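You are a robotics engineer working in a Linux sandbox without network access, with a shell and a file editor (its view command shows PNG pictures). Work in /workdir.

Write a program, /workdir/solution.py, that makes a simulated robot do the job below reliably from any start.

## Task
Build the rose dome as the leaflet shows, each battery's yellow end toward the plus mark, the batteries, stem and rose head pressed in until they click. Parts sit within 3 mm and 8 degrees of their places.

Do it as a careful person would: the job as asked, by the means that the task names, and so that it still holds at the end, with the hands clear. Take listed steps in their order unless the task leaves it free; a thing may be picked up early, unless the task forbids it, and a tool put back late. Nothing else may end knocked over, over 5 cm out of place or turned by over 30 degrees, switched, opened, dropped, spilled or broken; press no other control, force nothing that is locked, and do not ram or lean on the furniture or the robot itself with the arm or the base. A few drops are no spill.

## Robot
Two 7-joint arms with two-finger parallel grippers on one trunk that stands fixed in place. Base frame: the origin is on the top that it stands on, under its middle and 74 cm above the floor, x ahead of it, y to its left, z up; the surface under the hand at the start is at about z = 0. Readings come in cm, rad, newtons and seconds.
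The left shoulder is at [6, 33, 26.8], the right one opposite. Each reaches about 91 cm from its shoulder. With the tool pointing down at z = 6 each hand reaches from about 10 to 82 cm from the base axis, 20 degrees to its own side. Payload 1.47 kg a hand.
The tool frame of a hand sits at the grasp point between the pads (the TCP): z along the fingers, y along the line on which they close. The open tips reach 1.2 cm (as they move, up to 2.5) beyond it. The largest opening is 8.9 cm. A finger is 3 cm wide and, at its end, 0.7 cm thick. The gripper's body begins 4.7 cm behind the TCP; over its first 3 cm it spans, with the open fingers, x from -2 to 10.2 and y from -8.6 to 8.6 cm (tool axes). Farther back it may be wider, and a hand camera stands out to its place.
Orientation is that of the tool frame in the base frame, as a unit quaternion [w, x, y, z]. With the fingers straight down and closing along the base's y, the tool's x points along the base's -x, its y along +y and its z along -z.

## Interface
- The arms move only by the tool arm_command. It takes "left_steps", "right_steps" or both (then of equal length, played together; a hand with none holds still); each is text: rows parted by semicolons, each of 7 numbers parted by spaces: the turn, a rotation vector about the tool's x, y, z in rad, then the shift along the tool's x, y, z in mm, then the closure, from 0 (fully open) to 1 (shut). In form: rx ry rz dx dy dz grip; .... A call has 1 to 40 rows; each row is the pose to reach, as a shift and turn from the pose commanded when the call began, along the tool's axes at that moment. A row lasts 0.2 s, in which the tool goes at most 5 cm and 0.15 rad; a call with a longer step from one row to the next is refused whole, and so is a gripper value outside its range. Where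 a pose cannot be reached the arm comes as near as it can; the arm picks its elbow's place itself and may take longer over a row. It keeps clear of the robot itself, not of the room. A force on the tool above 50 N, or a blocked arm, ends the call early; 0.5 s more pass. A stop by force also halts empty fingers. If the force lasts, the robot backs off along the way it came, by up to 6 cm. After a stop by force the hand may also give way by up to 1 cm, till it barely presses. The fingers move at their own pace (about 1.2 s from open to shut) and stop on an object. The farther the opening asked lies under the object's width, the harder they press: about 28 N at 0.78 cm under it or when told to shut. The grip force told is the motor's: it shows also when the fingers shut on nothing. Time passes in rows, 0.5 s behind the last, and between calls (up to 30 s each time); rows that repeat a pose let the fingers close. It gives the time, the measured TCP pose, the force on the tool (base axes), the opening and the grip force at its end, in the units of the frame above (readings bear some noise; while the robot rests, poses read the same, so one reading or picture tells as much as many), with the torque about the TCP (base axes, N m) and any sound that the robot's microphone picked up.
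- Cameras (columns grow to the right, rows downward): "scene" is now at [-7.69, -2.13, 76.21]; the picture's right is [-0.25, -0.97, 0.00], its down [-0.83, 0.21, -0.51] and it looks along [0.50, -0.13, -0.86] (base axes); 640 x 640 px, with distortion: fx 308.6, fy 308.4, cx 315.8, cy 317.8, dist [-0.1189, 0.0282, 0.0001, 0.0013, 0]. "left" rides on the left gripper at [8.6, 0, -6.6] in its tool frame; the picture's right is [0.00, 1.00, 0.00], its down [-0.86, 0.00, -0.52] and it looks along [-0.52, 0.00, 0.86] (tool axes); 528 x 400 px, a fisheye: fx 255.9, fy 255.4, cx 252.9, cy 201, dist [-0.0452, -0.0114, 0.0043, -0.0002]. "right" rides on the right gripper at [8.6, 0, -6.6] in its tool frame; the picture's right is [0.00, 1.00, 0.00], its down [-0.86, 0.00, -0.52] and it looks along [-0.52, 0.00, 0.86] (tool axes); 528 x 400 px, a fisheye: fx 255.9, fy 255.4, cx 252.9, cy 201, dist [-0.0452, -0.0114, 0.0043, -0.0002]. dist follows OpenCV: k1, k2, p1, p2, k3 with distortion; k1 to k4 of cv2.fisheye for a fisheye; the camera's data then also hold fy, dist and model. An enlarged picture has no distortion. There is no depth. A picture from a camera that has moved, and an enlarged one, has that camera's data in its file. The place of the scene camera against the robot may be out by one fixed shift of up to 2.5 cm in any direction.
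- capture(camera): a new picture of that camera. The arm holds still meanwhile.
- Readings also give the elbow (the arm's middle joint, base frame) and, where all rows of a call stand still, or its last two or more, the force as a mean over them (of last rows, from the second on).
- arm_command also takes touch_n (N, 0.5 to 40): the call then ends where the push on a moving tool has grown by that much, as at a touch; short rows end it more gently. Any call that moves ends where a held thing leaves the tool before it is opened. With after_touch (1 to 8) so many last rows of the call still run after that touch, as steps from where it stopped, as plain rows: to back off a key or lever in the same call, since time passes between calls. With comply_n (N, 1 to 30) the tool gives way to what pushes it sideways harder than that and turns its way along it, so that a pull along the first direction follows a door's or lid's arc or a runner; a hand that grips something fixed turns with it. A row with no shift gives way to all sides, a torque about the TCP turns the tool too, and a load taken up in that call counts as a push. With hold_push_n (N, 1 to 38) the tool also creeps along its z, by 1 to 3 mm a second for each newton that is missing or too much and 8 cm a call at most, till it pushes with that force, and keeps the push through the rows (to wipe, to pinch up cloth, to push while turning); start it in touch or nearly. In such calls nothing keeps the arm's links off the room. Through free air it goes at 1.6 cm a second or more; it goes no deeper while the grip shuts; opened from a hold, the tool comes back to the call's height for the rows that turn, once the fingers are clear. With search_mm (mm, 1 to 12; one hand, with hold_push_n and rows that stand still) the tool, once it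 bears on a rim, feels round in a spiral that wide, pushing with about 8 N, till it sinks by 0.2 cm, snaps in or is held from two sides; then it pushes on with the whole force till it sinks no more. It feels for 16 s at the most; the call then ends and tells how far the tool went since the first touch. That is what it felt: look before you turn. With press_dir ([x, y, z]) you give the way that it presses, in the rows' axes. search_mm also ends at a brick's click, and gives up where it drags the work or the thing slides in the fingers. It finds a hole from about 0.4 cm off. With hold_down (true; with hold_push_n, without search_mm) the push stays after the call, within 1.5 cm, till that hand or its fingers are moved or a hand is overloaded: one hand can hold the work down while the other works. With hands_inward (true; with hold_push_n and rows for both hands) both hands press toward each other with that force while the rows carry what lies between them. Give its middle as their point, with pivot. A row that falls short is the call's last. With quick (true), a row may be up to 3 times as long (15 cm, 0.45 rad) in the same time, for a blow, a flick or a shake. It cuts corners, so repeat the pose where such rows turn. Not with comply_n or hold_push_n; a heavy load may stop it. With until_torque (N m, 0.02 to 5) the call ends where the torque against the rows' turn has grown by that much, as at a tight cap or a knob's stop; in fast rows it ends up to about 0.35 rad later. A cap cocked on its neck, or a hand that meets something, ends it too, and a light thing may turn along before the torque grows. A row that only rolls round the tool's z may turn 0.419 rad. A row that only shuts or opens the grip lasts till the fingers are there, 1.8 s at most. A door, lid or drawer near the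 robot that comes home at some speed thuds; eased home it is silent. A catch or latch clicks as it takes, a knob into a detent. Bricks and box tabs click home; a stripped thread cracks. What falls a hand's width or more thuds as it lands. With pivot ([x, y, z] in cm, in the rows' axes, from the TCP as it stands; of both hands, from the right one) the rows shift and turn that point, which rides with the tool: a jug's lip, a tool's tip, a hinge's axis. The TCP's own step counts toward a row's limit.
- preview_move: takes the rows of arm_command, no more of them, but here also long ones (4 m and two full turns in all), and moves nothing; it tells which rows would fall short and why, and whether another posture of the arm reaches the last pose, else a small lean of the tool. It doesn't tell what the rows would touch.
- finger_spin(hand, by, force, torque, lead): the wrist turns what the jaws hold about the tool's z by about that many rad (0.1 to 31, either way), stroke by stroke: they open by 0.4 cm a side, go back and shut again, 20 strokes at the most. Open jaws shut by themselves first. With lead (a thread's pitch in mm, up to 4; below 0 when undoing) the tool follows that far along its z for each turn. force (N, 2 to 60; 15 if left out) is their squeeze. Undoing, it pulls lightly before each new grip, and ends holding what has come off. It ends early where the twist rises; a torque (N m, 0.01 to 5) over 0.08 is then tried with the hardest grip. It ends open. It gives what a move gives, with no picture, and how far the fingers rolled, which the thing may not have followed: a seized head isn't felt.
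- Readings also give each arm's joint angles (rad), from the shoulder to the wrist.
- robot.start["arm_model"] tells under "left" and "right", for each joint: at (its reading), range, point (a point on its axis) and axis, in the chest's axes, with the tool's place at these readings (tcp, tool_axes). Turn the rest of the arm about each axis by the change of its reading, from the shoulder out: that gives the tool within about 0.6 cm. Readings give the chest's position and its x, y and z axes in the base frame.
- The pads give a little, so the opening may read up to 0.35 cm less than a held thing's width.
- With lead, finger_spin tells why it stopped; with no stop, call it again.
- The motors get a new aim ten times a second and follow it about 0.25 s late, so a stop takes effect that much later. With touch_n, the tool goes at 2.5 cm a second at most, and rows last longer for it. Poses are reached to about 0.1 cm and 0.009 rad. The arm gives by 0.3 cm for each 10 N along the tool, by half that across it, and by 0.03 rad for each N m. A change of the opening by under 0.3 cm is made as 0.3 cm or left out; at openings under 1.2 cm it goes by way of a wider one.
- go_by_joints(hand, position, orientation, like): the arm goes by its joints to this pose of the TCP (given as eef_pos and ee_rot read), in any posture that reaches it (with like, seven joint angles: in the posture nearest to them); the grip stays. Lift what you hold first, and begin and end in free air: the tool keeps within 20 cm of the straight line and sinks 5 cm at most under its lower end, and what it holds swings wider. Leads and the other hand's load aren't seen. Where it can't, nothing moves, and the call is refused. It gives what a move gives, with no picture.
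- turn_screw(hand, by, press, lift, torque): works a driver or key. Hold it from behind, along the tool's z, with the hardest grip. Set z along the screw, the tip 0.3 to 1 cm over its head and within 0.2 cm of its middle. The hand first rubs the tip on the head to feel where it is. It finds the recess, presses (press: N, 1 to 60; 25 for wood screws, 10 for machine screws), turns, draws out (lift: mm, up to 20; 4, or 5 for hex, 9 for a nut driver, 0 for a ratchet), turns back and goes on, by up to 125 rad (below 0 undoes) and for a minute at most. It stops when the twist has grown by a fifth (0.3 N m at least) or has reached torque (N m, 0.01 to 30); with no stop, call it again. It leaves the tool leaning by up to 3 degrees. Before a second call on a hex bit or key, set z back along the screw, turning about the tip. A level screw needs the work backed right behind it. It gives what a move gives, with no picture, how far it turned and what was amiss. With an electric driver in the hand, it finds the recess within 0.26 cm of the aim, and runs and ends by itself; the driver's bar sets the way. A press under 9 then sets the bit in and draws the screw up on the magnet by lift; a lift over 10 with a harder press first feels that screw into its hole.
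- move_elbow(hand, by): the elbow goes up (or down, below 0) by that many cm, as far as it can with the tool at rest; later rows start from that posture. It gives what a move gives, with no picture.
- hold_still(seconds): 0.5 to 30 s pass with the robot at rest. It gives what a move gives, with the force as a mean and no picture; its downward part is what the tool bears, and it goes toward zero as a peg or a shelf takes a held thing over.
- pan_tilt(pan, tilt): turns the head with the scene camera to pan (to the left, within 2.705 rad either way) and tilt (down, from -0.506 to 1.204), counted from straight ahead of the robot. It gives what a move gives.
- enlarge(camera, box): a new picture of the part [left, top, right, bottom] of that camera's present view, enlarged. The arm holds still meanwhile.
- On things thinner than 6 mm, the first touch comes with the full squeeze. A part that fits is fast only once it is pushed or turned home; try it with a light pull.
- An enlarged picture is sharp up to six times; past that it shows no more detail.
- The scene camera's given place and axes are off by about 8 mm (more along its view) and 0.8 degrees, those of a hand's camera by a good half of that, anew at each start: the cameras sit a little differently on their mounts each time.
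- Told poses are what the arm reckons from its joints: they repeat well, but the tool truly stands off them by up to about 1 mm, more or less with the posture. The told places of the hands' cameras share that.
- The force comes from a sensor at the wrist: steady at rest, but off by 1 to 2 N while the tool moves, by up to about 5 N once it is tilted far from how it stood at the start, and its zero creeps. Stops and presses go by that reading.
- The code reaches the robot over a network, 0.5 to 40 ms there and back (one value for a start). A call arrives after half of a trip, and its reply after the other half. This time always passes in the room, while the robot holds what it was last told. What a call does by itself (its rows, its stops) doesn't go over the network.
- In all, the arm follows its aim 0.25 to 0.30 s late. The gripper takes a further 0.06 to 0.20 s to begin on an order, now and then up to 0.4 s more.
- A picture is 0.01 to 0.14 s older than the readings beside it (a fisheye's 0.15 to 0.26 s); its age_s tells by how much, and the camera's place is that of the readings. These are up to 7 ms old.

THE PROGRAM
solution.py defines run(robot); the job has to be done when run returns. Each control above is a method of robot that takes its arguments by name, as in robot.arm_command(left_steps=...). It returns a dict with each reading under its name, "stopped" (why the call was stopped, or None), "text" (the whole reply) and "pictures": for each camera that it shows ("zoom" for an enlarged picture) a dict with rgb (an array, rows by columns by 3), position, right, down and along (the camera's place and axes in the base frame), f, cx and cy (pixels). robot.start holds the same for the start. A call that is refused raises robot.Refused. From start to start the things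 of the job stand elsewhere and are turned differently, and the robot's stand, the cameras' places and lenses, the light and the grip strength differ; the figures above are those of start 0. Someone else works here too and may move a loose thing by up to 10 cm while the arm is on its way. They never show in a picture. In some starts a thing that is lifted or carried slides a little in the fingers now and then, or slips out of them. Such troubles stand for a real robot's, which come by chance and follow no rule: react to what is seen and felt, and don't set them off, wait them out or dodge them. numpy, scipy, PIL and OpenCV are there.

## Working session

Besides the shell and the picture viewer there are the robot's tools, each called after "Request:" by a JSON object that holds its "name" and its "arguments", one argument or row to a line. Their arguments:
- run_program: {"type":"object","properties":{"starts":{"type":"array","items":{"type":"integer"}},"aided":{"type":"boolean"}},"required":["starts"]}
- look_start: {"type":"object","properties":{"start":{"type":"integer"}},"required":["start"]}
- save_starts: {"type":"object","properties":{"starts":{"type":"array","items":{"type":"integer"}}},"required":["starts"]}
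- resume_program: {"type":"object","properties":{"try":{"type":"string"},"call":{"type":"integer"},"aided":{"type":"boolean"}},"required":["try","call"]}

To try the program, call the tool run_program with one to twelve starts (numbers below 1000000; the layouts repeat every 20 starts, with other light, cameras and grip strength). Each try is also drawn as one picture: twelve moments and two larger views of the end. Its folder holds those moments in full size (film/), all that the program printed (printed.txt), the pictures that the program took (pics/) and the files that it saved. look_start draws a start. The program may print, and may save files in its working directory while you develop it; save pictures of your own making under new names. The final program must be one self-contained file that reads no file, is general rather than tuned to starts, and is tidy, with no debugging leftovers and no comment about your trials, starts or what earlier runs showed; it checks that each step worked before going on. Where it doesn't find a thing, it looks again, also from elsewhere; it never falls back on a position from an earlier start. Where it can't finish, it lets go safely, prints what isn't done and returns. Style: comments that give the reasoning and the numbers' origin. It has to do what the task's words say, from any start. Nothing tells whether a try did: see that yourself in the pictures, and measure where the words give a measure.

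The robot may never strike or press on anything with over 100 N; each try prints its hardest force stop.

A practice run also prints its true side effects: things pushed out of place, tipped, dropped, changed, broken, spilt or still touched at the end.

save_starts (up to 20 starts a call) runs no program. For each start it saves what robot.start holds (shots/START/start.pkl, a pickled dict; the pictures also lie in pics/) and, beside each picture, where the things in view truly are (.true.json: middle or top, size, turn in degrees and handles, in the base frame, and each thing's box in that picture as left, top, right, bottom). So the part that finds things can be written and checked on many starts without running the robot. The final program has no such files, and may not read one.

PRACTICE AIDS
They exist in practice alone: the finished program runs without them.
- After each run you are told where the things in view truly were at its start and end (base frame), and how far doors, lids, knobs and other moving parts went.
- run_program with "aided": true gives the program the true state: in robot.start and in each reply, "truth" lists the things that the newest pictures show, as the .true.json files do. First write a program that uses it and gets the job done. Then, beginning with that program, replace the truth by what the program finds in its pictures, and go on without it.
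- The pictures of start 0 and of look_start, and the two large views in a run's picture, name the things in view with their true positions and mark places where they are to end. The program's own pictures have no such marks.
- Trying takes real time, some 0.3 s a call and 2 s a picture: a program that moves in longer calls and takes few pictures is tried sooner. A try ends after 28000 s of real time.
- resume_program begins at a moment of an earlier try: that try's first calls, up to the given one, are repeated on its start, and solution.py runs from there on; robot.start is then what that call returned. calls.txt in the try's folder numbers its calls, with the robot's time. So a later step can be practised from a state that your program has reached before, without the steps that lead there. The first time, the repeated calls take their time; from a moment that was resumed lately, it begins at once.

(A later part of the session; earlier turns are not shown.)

```bash
cd /workdir && cat dev/c_cam.py dev/d_parts.py
```

```text
# ---------------------------------------------------------------- pictures

class View:
    """A picture with its camera: maps points of the base frame to pixels and back."""

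    def __init__(self, picture, mount=Pose(), tool=None, gap=FULL_GAP, load=()):
        self.rgb, self.tool, self.gap, self.load = picture["rgb"], tool, gap, load
        axes = np.column_stack([picture[k] for k in ("right", "down", "along")])
        self.told = Pose(picture["position"], Rotation.from_matrix(axes).as_matrix())
        self.camera = self.told * mount
        self.focal = np.array([picture["f"], picture.get("fy", picture["f"])])
        self.centre = np.array([picture["cx"], picture["cy"]])
        self.model, self.dist = picture.get("model"), picture.get("dist")
        self.size = np.array(self.rgb.shape[1::-1])

    def pixels(self, points, camera=None):
        c = (camera or self.camera).inverse()(points)
        flat = c[..., :2] / np.maximum(c[..., 2:], 1e-3)
        k = self.dist
        if self.model == "fisheye":
            angle = np.arctan2(length(c[..., :2]), c[..., 2])
            flat = unit(c[..., :2]) * (angle * np.polyval([*k[::-1], 1], angle ** 2))[..., None]
        elif k is not None:
            a, b, r2 = flat[..., 0], flat[..., 1], np.minimum((flat ** 2).sum(-1), 4)
            s = np.polyval([k[4], k[1], k[0], 1], r2)
            flat = np.stack([a * s + 2 * k[2] * a * b + k[3] * (r2 + 2 * a * a),
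                             b * s + k[2] * (r2 + 2 * b * b) + 2 * k[3] * a * b], -1)
        return flat * self.focal + self.centre

    def rays(self, pixels):
        """Directions through these pixels; for enlarged pictures, which have no distortion."""
        flat = (np.asarray(pixels, float) - self.centre) / self.focal
        return unit(np.concatenate([flat, np.ones_like(flat[..., :1])], -1)) @ self.camera.R.T

    @cached_property
    def shades(self):
        """Log of the colours, so that a step between two colours is the same in any light."""
        return np.log(cv2.GaussianBlur(self.rgb.astype(np.float32), (0, 0), 1.0) + 10)

    def scale(self, point):
        """Pixels per cm at this point."""
        return self.focal[0] / max(self.camera.axis @ (point - self.camera.p), 5.0)

    def shows(self, points):
        """Which points lie in the picture and not behind the camera's own fingers or their load."""
        pixels = self.pixels(points)
        seen = ((pixels > 3) & (pixels < self.size - 4)).all(-1)
        if self.tool is not None:
            back, tip = self.tool.inverse(), tip_reach(self.gap)
            eye = back(self.camera.p)
            way = back(points) - eye + 1e-9
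            for side in (1, -1):
                corners = np.array([[-FINGER_HALF, side * (self.gap / 2 - 0.04), -9],
                                    [FINGER_HALF, side * (self.gap / 2 + 1.3), tip + 0.1]])
                hits = (corners[:, None] - eye) / way.reshape(-1, 3)
                enter, leave = hits.min(0).max(1), hits.max(0).min(1)
                seen &= ~((enter < leave) & (enter < 1.03)).reshape(seen.shape)
            for *middle, radius in self.load:
                share = np.clip(way @ (middle - eye) / (way ** 2).sum(-1), 0, 1)
                seen &= length(eye + share[..., None] * way - middle) > radius
        return seen


def sample(image, pixels):
    pixels = np.asarray(pixels, np.float32)
    return cv2.remap(image, pixels[..., 0], pixels[..., 1], cv2.INTER_LINEAR,
                     borderMode=cv2.BORDER_REPLICATE)


# ---------------------------------------------------------------- fitting outlines

# An outline is a function from the eye's place, in the thing's own frame, to rows of 12
# numbers: a point on a visible edge, the edge's direction, the way out of the shape, and
# a cue, weights on log red, green and blue whose sum is higher inside than outside.
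DARK = np.array([-0.33, -0.33, -0.33])
BRIGHT = -DARK
YELLOW = np.array([0.4, 0.4, -0.8])
GREEN = np.array([-1.0, 0.8, -0.2])
RED = np.array([0.8, -0.9, -0.1])
WOOD = np.array([1.6, -1.0, -0.8])
PAPER = np.array([-2.0, 0.0, 2.0])
ANY = np.zeros(3)   # any change of colour


def edge_rows(points, along, out, cue):
    return np.hstack([np.broadcast_to(a, np.shape(points)) for a in (points, along, out, cue)])


def rim(z, radius, cue, eye=None, side=1, middle=(0, 0), n=40):
    """A level circle; with eye only its near half (side 1) or far half (side -1)."""
    out = heading(np.arange(n) * TURN / n)
    if eye is not None:
        out = out[side * (out @ eye - radius) > 0.1 * length(eye[:2])]
    return edge_rows(at_height(middle, z) + radius * out, np.cross(UP, out), out, cue)


def stroke(a, b, out, cue, n=10):
    """A straight edge from a to b."""
    a, b = np.array(a, float), np.array(b, float)
    return edge_rows(a + np.linspace(0.08, 0.92, n)[:, None] * (b - a), unit(b - a), out, cue)


def flanks(low, high, radius, cue, eye, n=10):
    """The two straight sides of an upright cylinder; none when it is seen end on."""
    if length(eye[:2]) < max(1.5 * radius, 0.15 * abs(eye[2])):
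        return np.zeros((0, 12))
    spread = np.arccos(radius / length(eye[:2]))
    outs = heading(bearing(eye) + np.array([spread, -spread]))
    return np.vstack([stroke(radius * out + low * UP, radius * out + high * UP, out, cue, n)
                      for out in outs])


def turned(pose, rows):
    """Rows given in the frame pose."""
    return np.hstack([pose(rows[:, :3]), rows[:, 3:6] @ pose.R.T, rows[:, 6:9] @ pose.R.T, rows[:, 9:]])


def moved(pose, outline):
    """The outline of a thing that has this pose."""
    return lambda eye: turned(pose, outline(pose.inverse()(eye)))


def all_round(outline):
    """The points of an outline, seen from above and from four sides."""
    return np.vstack([outline(100 * UP + 60 * way)[:, :3] for way in (X, Y, -X, -Y)])


def in_picture(view, pose, outline):
    """The outline's visible rows, with their pixels and outward normals in the picture."""
    rows = outline(pose.inverse()(view.camera.p))
    rows = rows[view.shows(pose(rows[:, :3]))]
    pixels = view.pixels(pose(rows[:, :3]))
    along, out = (view.pixels(pose(rows[:, :3] + 0.01 * rows[:, k:k + 3])) - pixels for k in (3, 6))
    normals = unit(along)[:, ::-1] * [1, -1]
    return rows, pixels, normals * np.sign((normals * out).sum(1, keepdims=True))


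def contrast(steps, cues):
    """How well colour steps (inside minus outside; last axis) agree with their cues."""
    return np.where(cues.any(-1), (steps * cues).sum(-1), length(steps) * 0.58)


def find_edges(view, pose, outline, reach):
    """For each outline point the best edge within reach cm, across the outline.

    Gives the points, the edges' pixels, their normals and their weights (0: no edge).
    """
    rows, pixels, normals = in_picture(view, pose, outline)
    if not len(rows):
        return rows[:, :3], pixels, normals, np.zeros(0)
    span = max(reach * view.scale(pose.p), 3.5)
    pitch = max(0.5, span / 30)
    across = np.arange(-span - 3 * pitch, span + 3 * pitch, pitch)
    grid = pixels[:, None] + across[:, None] * normals[:, None]
    sideways = normals[:, None, ::-1] * [1, -1]
    profile = sum(sample(view.shades, grid + s * sideways) for s in (-1.5, 0, 1.5)) / 3
    blur = max(1.0, pitch)
    # Scaled so that a sharp edge gives about the size of its step.
    steps = -ndimage.gaussian_filter1d(profile, blur / pitch, axis=1, order=1) * (3 + 2 * blur) / pitch
    strength = contrast(steps, rows[:, None, 9:])
    peaks = (strength[:, 1:-1] >= strength[:, :-2]) & (strength[:, 1:-1] > strength[:, 2:])
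    merit = np.sqrt(np.maximum(strength[:, 1:-1], 0)) * peaks * np.exp(-(across[1:-1] / span) ** 2)
    best, each = merit.argmax(1) + 1, np.arange(len(rows))
    left, top, right = (strength[each, best + k] for k in (-1, 0, 1))
    offset = across[best] + pitch * np.clip((left - right) / (2 * (left - 2 * top + right) - 1e-9), -1, 1)
    weights = np.clip((top - 0.05) / 0.12, 0, 1) * (merit.max(1) > 0)
    return rows[:, :3], pixels + offset[:, None] * normals, normals, weights


def beside(view, pose, edges, camera=None):
    """How far (cm) an outline's points lie beside the edges that were found for them."""
    points, pixels, normals, _ = edges
    return ((view.pixels(pose(points), camera) - pixels) * normals).sum(1) / view.scale(pose.p)


def solve_edges(misses, weights, spread, tolerance, start):
    """Robust Gauss-Newton: the numbers, expected within spread of 0, that make misses small."""
    x = start.copy()
    for _ in range(4):
        miss = misses(x)
        J = np.column_stack([(misses(x + 1e-4 * e) - miss) / 1e-4 for e in np.eye(len(x))])
        # Neighbouring edge points err together, so each counts as a quarter of a measurement.
        w = weights / (1 + (miss / tolerance) ** 2) ** 2 / (2 * tolerance) ** 2
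        x -= np.linalg.solve(J.T @ (J * w[:, None]) + np.diag(spread ** -2.0),
                             J.T @ (w * miss) + x / spread ** 2)
    return x


def fit(views, outline, guess, spread, reach=0.3, frame=np.eye(3)):
    """Move the pose guess till the outline lies on the edges in all views.

    spread: how far the guess may be off along (cm) and about (rad) the axes of frame.
    Gives the pose and the share of the outline that has an edge on it.
    """
    def posed(x):
        return Pose(guess.p + frame @ x[:3], rot(frame @ x[3:]) @ guess.R)

    def misses(x):
        return np.concatenate([beside(view, posed(x), edges) for view, edges in zip(views, found)])

    x, finest = np.zeros(6), 1.0 / min(view.scale(guess.p) for view in views)
    for share in (1, 0.7, 0.45, 0.3, 0.2, 0.2):
        found = [find_edges(view, posed(x), outline, reach * share) for view in views]
        weights = np.concatenate([f[3] for f in found])
        if weights.sum() < 6:
            return guess, 0.0
        x = solve_edges(misses, weights, np.array(spread, float), max(reach * share / 3, finest), x)
    return posed(x), float(np.mean(weights * (np.abs(misses(x)) < max(0.035, 1.5 * finest))))


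def search(view, outline, guesses, reach, level=UP):
    """Slide each guess across the picture by up to reach cm; gives the best pose and its score.

    The shift is made in the plane at right angles to level.
    """
    scale = view.scale(guesses[0].p)
    shrink = max(1.0, reach * scale / 40, scale / 30)
    image = cv2.GaussianBlur(view.shades, (0, 0), 0.6 * shrink)
    n = int(reach * scale / shrink) + 1
    shifts = np.mgrid[-n:n + 1, -n:n + 1].reshape(2, -1).T * shrink
    shifts = shifts[length(shifts) <= reach * scale + shrink]
    best = guesses[0], 0.0
    for guess in guesses:
        rows, pixels, normals = in_picture(view, guess, outline)
        if len(rows) < 8:
            continue
        grid, side = pixels[:, None] + shifts, 1.5 * shrink * normals[:, None]
        strength = contrast(sample(image, grid - side) - sample(image, grid + side), rows[:, None, 9:])
        score = np.tanh(strength / 0.25).mean(0)
        if score.max() > best[1]:
            anchor = guess(rows[:, :3].mean(0))
            ray = view.rays(view.pixels(anchor) + shifts[score.argmax()])
            reached = view.camera.p + ray * (level @ (anchor - view.camera.p)) / (level @ ray)
            best = guess.shifted(reached - anchor), float(score.max())
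    return best


def scan(view, rows, yaws, middle, radius, pitch):
    """Try an outline, as seen from above, at every place of the table near middle and at each yaw.

    Gives the best few poses with their scores (0 to 1).
    """
    n, margin = int(radius / pitch), int(length(rows[:, :2]).max() / pitch) + 3
    grid = at_height(middle, 0) + pitch * np.mgrid[-n - margin:n + margin + 1, -n - margin:n + margin + 1,
                                                   0:1][..., 0].transpose(1, 2, 0)
    image = cv2.GaussianBlur(view.shades, (0, 0), max(0.01, 0.5 * pitch * view.scale(at_height(middle, 0)) - 1))
    # The picture is laid flat once for each height and cue, so that trying all places is a shift.
    kinds, kind = np.unique(np.column_stack([np.round(2 * rows[:, 2]) / 2, rows[:, 9:]]), axis=0, return_inverse=True)
    flat = [sample(image @ np.float32(k[1:] / 0.3), view.pixels(grid + k[0] * UP)) for k in kinds]
    scores = np.zeros((len(yaws), 2 * n + 1, 2 * n + 1), np.float32)
    for score, yaw in zip(scores, yaws):
        at = turned(upright([0, 0, 0], yaw), rows)
        inside, outside = (np.rint(at[:, :2] / pitch + s * at[:, 6:8]).astype(int) + margin for s in (-1.1, 1.1))
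        for k, (a, b), (c, d) in zip(kind.ravel(), inside, outside):
            step = flat[k][a:a + 2 * n + 1, b:b + 2 * n + 1] - flat[k][c:c + 2 * n + 1, d:d + 2 * n + 1]
            score += np.clip(step, -1, 1, out=step)
    places = grid[margin:-margin, margin:-margin]
    best = scores.max(0) / len(rows) * view.shows(places + rows[:, 2].max() * UP)
    found = []
    for _ in range(6):
        i, j = np.unravel_index(best.argmax(), best.shape)
        found.append((upright(places[i, j], yaws[scores[:, i, j].argmax()]), float(best[i, j])))
        best[length(places - places[i, j]) < 1.5 + 0.3 * margin * pitch] = 0
    return found


def crossing(eyes, points, guess):
    """Where the lines from the eyes through these points meet; guess settles what they leave open."""
    across = [np.eye(3) - np.outer(way, way) for way in unit(np.array(points) - eyes)]
    weak = 0.001 * np.eye(3)
    return np.linalg.solve(sum(across) + weak, sum(a @ eye for a, eye in zip(across, eyes)) + weak @ guess)


def locate(views, outline, guesses, reach, spread):
    """Find an outline within reach cm of one of the guesses in each view, then fit it in all."""
    found = [search(view, outline, guesses, reach) for view in views]
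    best = max(found, key=lambda f: f[1])[0]
    middle = best.R @ outline(100 * UP)[:, :3].mean(0)
    points = [pose.p + middle for pose, _ in found]
    met = crossing([view.camera.p for view in views], points, best.p + middle) - middle
    if spread[2] > 0.1 and length(met - best.p) < 3 * spread[2] + 0.3:
        best = Pose(met, best.R)
    return fit(views, outline, best, spread)


def calibrate(views, found, guess, tool):
    """The camera's true pose in its told frame; gives that mount and the thing's pose.

    All views but the last show one thing that stands on the table near the pose guess, the last
    one shows the hand's own fingertips with the tool at tool. found: their edges in each view.
    """
    def unpack(x):
        return Pose(x[:3], rot(x[3:6])), upright(at_height(guess.p, 0) + x[6:9], guess.yaw + x[9])

    def misses(x):
        mount, pose = unpack(x)
        return np.concatenate([beside(view, tool if view is views[-1] else pose, edges, view.told * mount)
                               for view, edges in zip(views, found)])

    # A mount is off by about 5 mm and half a degree; the arm knows the table's height to 1 mm.
    spread = np.array([0.5, 0.5, 0.5, 0.01, 0.01, 0.01, 2, 2, 0.03, 0.2])
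    # The arm's own errors don't enter the view of the fingertips, so that counts for much more.
    weights = np.concatenate([edges[3] for edges in found[:-1]] + [25 * found[-1][3]])
    x = np.zeros(10)
    for tolerance in (1.0, 0.3, 0.1):
        x = solve_edges(misses, weights, spread, tolerance, x)
    return unpack(x)


# ---------------------------------------------------------------- the parts' outlines

# Sizes are in cm, measured on the parts with the calibrated hand cameras. Each part's frame
# has its origin in the middle of its foot and z up, as it stands in the finished dome.
DECK, POST_TOP, POST_R = 2.4, 6.4, 0.675   # base: its deck and the post in the middle
PLINTH_R, PLINTH_TOP = 7.37, 1.6           # its marble foot, on which the dome stands
MARK_X, MARK_R = 3.41, 1.065               # the plus mark lies toward +x, the minus toward -x
CRADLE_Y, CRADLE_Z = 2.9, 2.63             # the floors of the two battery cradles
CELL_R, CELL_HALF = 0.72, 2.47             # battery; its yellow end lies toward +x
STEM_R, PIN_R, STEM_LENGTH = 0.29, 0.33, 7.7
HUB_R, HUB_HOLE = 0.65, 0.35               # the tubes of the leaves and of the rose head
DOME_R, KNOB_R, KNOB_TOP, FLANGE = 6.05, 1.07, 20.8, 18.0
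BOW_R = 1.49                               # the ring in the middle of the bow
BLOOM_Z, BLOOM_R = 4.2, 2.5                # the rose head's red ball
LEAFLET_BACK, LEAFLET_TOP = 14.3, 26.5     # its top edge, from its lower one


def base_outline(eye):
    rows = [rim(DECK, MARK_R, YELLOW, middle=(MARK_X, 0)), rim(DECK, MARK_R, GREEN, middle=(-MARK_X, 0)),
            rim(POST_TOP, POST_R, DARK, eye, -1, n=24), flanks(DECK + 0.5, POST_TOP, POST_R, DARK, eye)]
    for y in (CRADLE_Y, -CRADLE_Y):
        for side in (1, -1):
            z = DECK if side * (eye[1] - y) > 0 else CRADLE_Z
            edge = y + side * 0.675
            rows.append(stroke((-1.3, edge, z), (1.3, edge, z), side * Y, DARK, 6))
    return np.vstack(rows)


def upright_battery(eye):
    """With its yellow end up; the colour changes 1 cm from the middle."""
    rows = [flanks(-CELL_HALF, 1.0, CELL_R, GREEN, eye), flanks(1.0, CELL_HALF, CELL_R, YELLOW, eye, 6)]
    for z, radius, out, cue in ((1.0, CELL_R, -1, YELLOW - GREEN), (-CELL_HALF, CELL_R - 0.04, -1, GREEN),
                                (CELL_HALF, CELL_R - 0.04, 1, YELLOW)):
        face_shows = z != 1.0 and out * (eye[2] - z) > 0   # the end faces are green
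        edge = rim(z, radius, GREEN if face_shows else cue, at_height(eye, 0), -1 if face_shows else 1, n=16)
        edge[:, 6:9] = out * UP
        rows.append(edge)
    return np.vstack(rows)


battery_outline = moved(Pose(CELL_R * UP, rot(np.pi / 2 * Y)), upright_battery)


def mouth(z, way, radius, hole, cue, eye):
    """The open end of a tube at height z, facing up (way 1) or down: its hole, its lit face and its silhouette."""
    face_shows = way * (eye[2] - z) > 0
    edge = rim(z, radius, cue, eye, -1 if face_shows else 1, n=24)
    edge[:, 8] = way
    if way * (eye[2] - z) < 0.2 * length(eye[:2]):
        return edge
    return np.vstack([rim(z, hole, DARK, n=24), rim(z, radius, BRIGHT, eye, 1, n=24), edge])


def tube(height, radius, hole, cue, eye):
    """A short upright tube, seen from any side."""
    # Through a wide hole one sees the edge of its far end against what lies behind.
    near, far = (height, 0) if eye[2] > height / 2 else (0, height)
    through = rim(far, hole, -cue, n=24)
    sights = through[:, :3] + (eye - through[:, :3]) * (near - far) / (eye[2] - far)
    return np.vstack([mouth(height, 1, radius, hole, cue, eye), mouth(0, -1, radius, hole, cue, eye),
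                      through[length(sights[:, :2]) < hole - 0.15]])


def moss_outline(eye):
    """The cover's outer edge: all that shows of it when the rose stands over its collar."""
    return np.vstack([rim(2.35, 5.0, GREEN, eye, -1), rim(0, 5.22, GREEN, eye, 1)])


def cover_outline(eye):
    return np.vstack([mouth(4.0, 1, 1.21, 0.75, -YELLOW, eye), moss_outline(eye)])


def post_outline(eye):
    """The post's top, as it shows inside the cover's collar."""
    return np.vstack([rim(POST_TOP, 0.43, DARK, n=24), rim(POST_TOP, POST_R - 0.04, BRIGHT, n=24)])


def ring_outline(eye):
    """The face that shows, with the lamps if that is the top. Seen edge on, light and shade may be any way round."""
    top, edge_on = eye[2] > 0.55, abs(eye[2]) < 0.5 * length(eye[:2])
    rows = [rim(1.1 * top, 2.2, ANY if edge_on else BRIGHT, n=32), rim(1.1 * top, 1.3, ANY if edge_on else DARK, n=24)]
    rows += [rim(1.1, 0.185, YELLOW, middle=1.755 * heading(k * TURN / 8), n=6) for k in range(8) if top]
    if edge_on:
        rows += [rim(1.1 - 1.1 * top, 2.2, ANY, eye, 1, n=32), flanks(0, 1.1, 2.2, ANY, eye, 4)]
    return np.vstack(rows)


def stem_outline(eye):
    return np.vstack([flanks(2.6, STEM_LENGTH - 0.2, STEM_R, GREEN, eye, 20),
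                      rim(STEM_LENGTH - 0.05, STEM_R - 0.04, GREEN, eye, -1, n=16),
                      rim(2.0, HUB_R, GREEN, eye, -1, n=16), rim(1.6, HUB_R, GREEN, eye, 1, n=16)])


def shaft_outline(low, top, eye):
    """The bare end of the stem in the build, where it has all colours behind it."""
    return np.vstack([flanks(low, top - 0.1, STEM_R, ANY, eye, 14), rim(top - 0.05, STEM_R - 0.04, ANY, eye, -1, n=24)])


def stem_foot_outline(eye):
    """What shows of the stem below the fingers that hold it: its collar and the pin under that."""
    collar = rim(1.6, HUB_R, GREEN, eye, 1, n=48)
    return np.vstack([flanks(0.1, 1.0, PIN_R, GREEN, eye), rim(0.02, PIN_R, GREEN, eye, 1, n=24), collar[abs(collar[:, :3] @ unit(np.cross(eye, UP))) > PIN_R]])


def blades(corners, count, cue):
    """So many like leaves round the z axis; corners: one leaf's edge, anticlockwise."""
    rows = []
    for k in range(count):
        edge = np.transpose(corners) @ rot(k * TURN / count * UP).T
        rows += [stroke(a, b, unit(np.cross(b - a, UP)), cue, 2) for a, b in zip(edge, edge[1:])]
    return np.vstack(rows)


def leaves_outline(height, count, corners):
    edges = blades(corners, count, GREEN)
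    return lambda eye: np.vstack([edges, tube(height, HUB_R, HUB_HOLE, GREEN, eye), flanks(0, 0.8, HUB_R, GREEN, eye, 4)])


pair_outline = leaves_outline(1.8, 2, [[0.89, 1.44, 2.23, 3.02, 3.81, 4.68, 3.81, 3.02, 2.23, 1.44, 0.89],
                                       [-0.53, -0.88, -1.08, -0.99, -0.62, 0.0, 0.9, 1.27, 1.44, 1.14, 0.68],
                                       [0.86, 1.25, 1.6, 1.51, 1.65, 1.5, 1.62, 1.71, 1.5, 1.12, 0.99]])
trio_outline = leaves_outline(1.8, 3, [[0.8, 1.15, 1.65, 2.15, 2.65, 3.21, 2.65, 2.15, 1.65, 1.15, 0.8],
                                       [-0.21, -0.41, -0.58, -0.61, -0.47, -0.07, 0.71, 0.97, 0.98, 0.71, 0.38],
                                       [0.85, 1.19, 1.39, 1.38, 1.47, 1.25, 1.51, 1.48, 1.41, 1.13, 0.91]])
star_outline = leaves_outline(1.2, 5, [[0.89, 1.25, 1.61, 1.91, 1.61, 1.25, 0.89],
                                       [-0.34, -0.39, -0.27, 0.0, 0.27, 0.39, 0.34],
                                       [1.03, 1.12, 1.08, 1.02, 1.08, 1.12, 1.03]])
TAILS = turned(Pose(R=rot(np.radians(-50) * UP)), blades(
    [[1.6, 2.8, 3.7, 4.63, 4.62, 3.7, 2.8, 1.6], [-0.46, -0.59, -0.67, -0.75, 1.08, 0.84, 0.61, 0.33],
     [0.55, 0.53, 0.35, 0.16, 0.16, 0.35, 0.53, 0.55]], 2, RED))


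def bow_outline(eye):
    """Its ring and two flat tails; the loops, along x, look different from every side."""
    return np.vstack([tube(1.39, BOW_R, 1.16, RED, eye), TAILS])


def socket_outline(eye):
    """The green tube under the rose head, seen from any side."""
    rows = [flanks(0, 1.1, HUB_R - 0.02, GREEN, eye), rim(0, HUB_R - 0.02, GREEN, eye, 1 if eye[2] > 0 else -1, n=24)]
    if eye[2] < -0.3 * length(eye[:2]):
        rows.append(rim(0, HUB_HOLE, DARK, n=12))
    return np.vstack(rows)


def past_post(rows, eye, radius, top):
    """The rows that an upright post on the axis does not hide."""
    way = eye - rows[:, :3]
    sights = rows[:, :3] + np.linspace(0, 1, 8)[:, None, None] * way * (top - rows[:, 2:3]) / way[:, 2:]
    return rows[length(sights[..., :2]).min(0) > radius + 0.08]


def knob_outline(eye):
    """The gold knob on the dome, and its flange."""
    flange = np.vstack([rim(FLANGE, 1.7, YELLOW, eye, -1, n=48), rim(FLANGE - 0.4, 1.7, YELLOW, eye, 1, n=48)])
    return np.vstack([past_post(flange, eye, KNOB_R, KNOB_TOP), rim(KNOB_TOP - 0.05, 0.95, YELLOW, eye, -1, n=32),
                      flanks(KNOB_TOP - 1.1, KNOB_TOP - 0.4, KNOB_R, YELLOW, eye, 4)])


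def band_outline(eye):
    """The dome's glass hardly shows; the gold band round its foot does."""
    return np.vstack([rim(0, DOME_R - 0.05, YELLOW + DARK, eye, 1, n=64), rim(0.35, DOME_R, YELLOW + DARK, eye, -1, n=64)])


def near_arc(z, radius, cue, half, eye):
    """A level circle up to the angle half on either side of the eye; the dome's glass blurs the rest."""
    rows = rim(z, radius, cue, n=72)
    return rows[rows[:, 6:9] @ heading(bearing(eye)) > np.cos(half)]


plinth_outline = partial(near_arc, PLINTH_TOP, PLINTH_R, PAPER, 1.2)
dome_foot_outline = partial(near_arc, 0, DOME_R - 0.06, DARK, 0.9)   # on the marble its band is a dark line


def tips_outline(gap):
    """The ends and outer edges of the hand's own fingers, in the tool frame."""
    tip, outer = tip_reach(gap), gap / 2 + 0.73
    rows = np.vstack([stroke((FINGER_HALF, outer - 0.4, tip), (FINGER_HALF, outer, tip), UP, DARK, 8),
                      stroke((FINGER_HALF, outer, tip), (FINGER_HALF, outer, tip - 1.5), Y, DARK, 8)])
    return lambda eye: np.vstack([rows, rows * ([1, -1, 1] * 3 + [1] * 3)])


def slab_outline(half_x, half_y, top):
    corners = [(half_x, -half_y, top), (half_x, half_y, top), (-half_x, half_y, top), (-half_x, -half_y, top)]
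    corners = np.array(corners + corners[:1])
    edges = np.vstack([stroke(a, b, unit(np.cross(b - a, UP)), WOOD, 14) for a, b in zip(corners, corners[1:])])
    return lambda eye: edges


def leaflet_outline(eye):
    """Its sloping face: the lower edge runs along y through the origin, the top lies toward +x."""
    foot, top = np.array([0, 21, 0.1]), np.array([0.55 * LEAFLET_BACK, 21, 0.55 * LEAFLET_TOP])
    flip = np.array([1, -1, 1])
    return np.vstack([stroke(foot, foot * flip, -X, PAPER, 24), stroke(foot, top, Y, PAPER, 14),
                      stroke(foot * flip, top * flip, -Y, PAPER, 14)])
```

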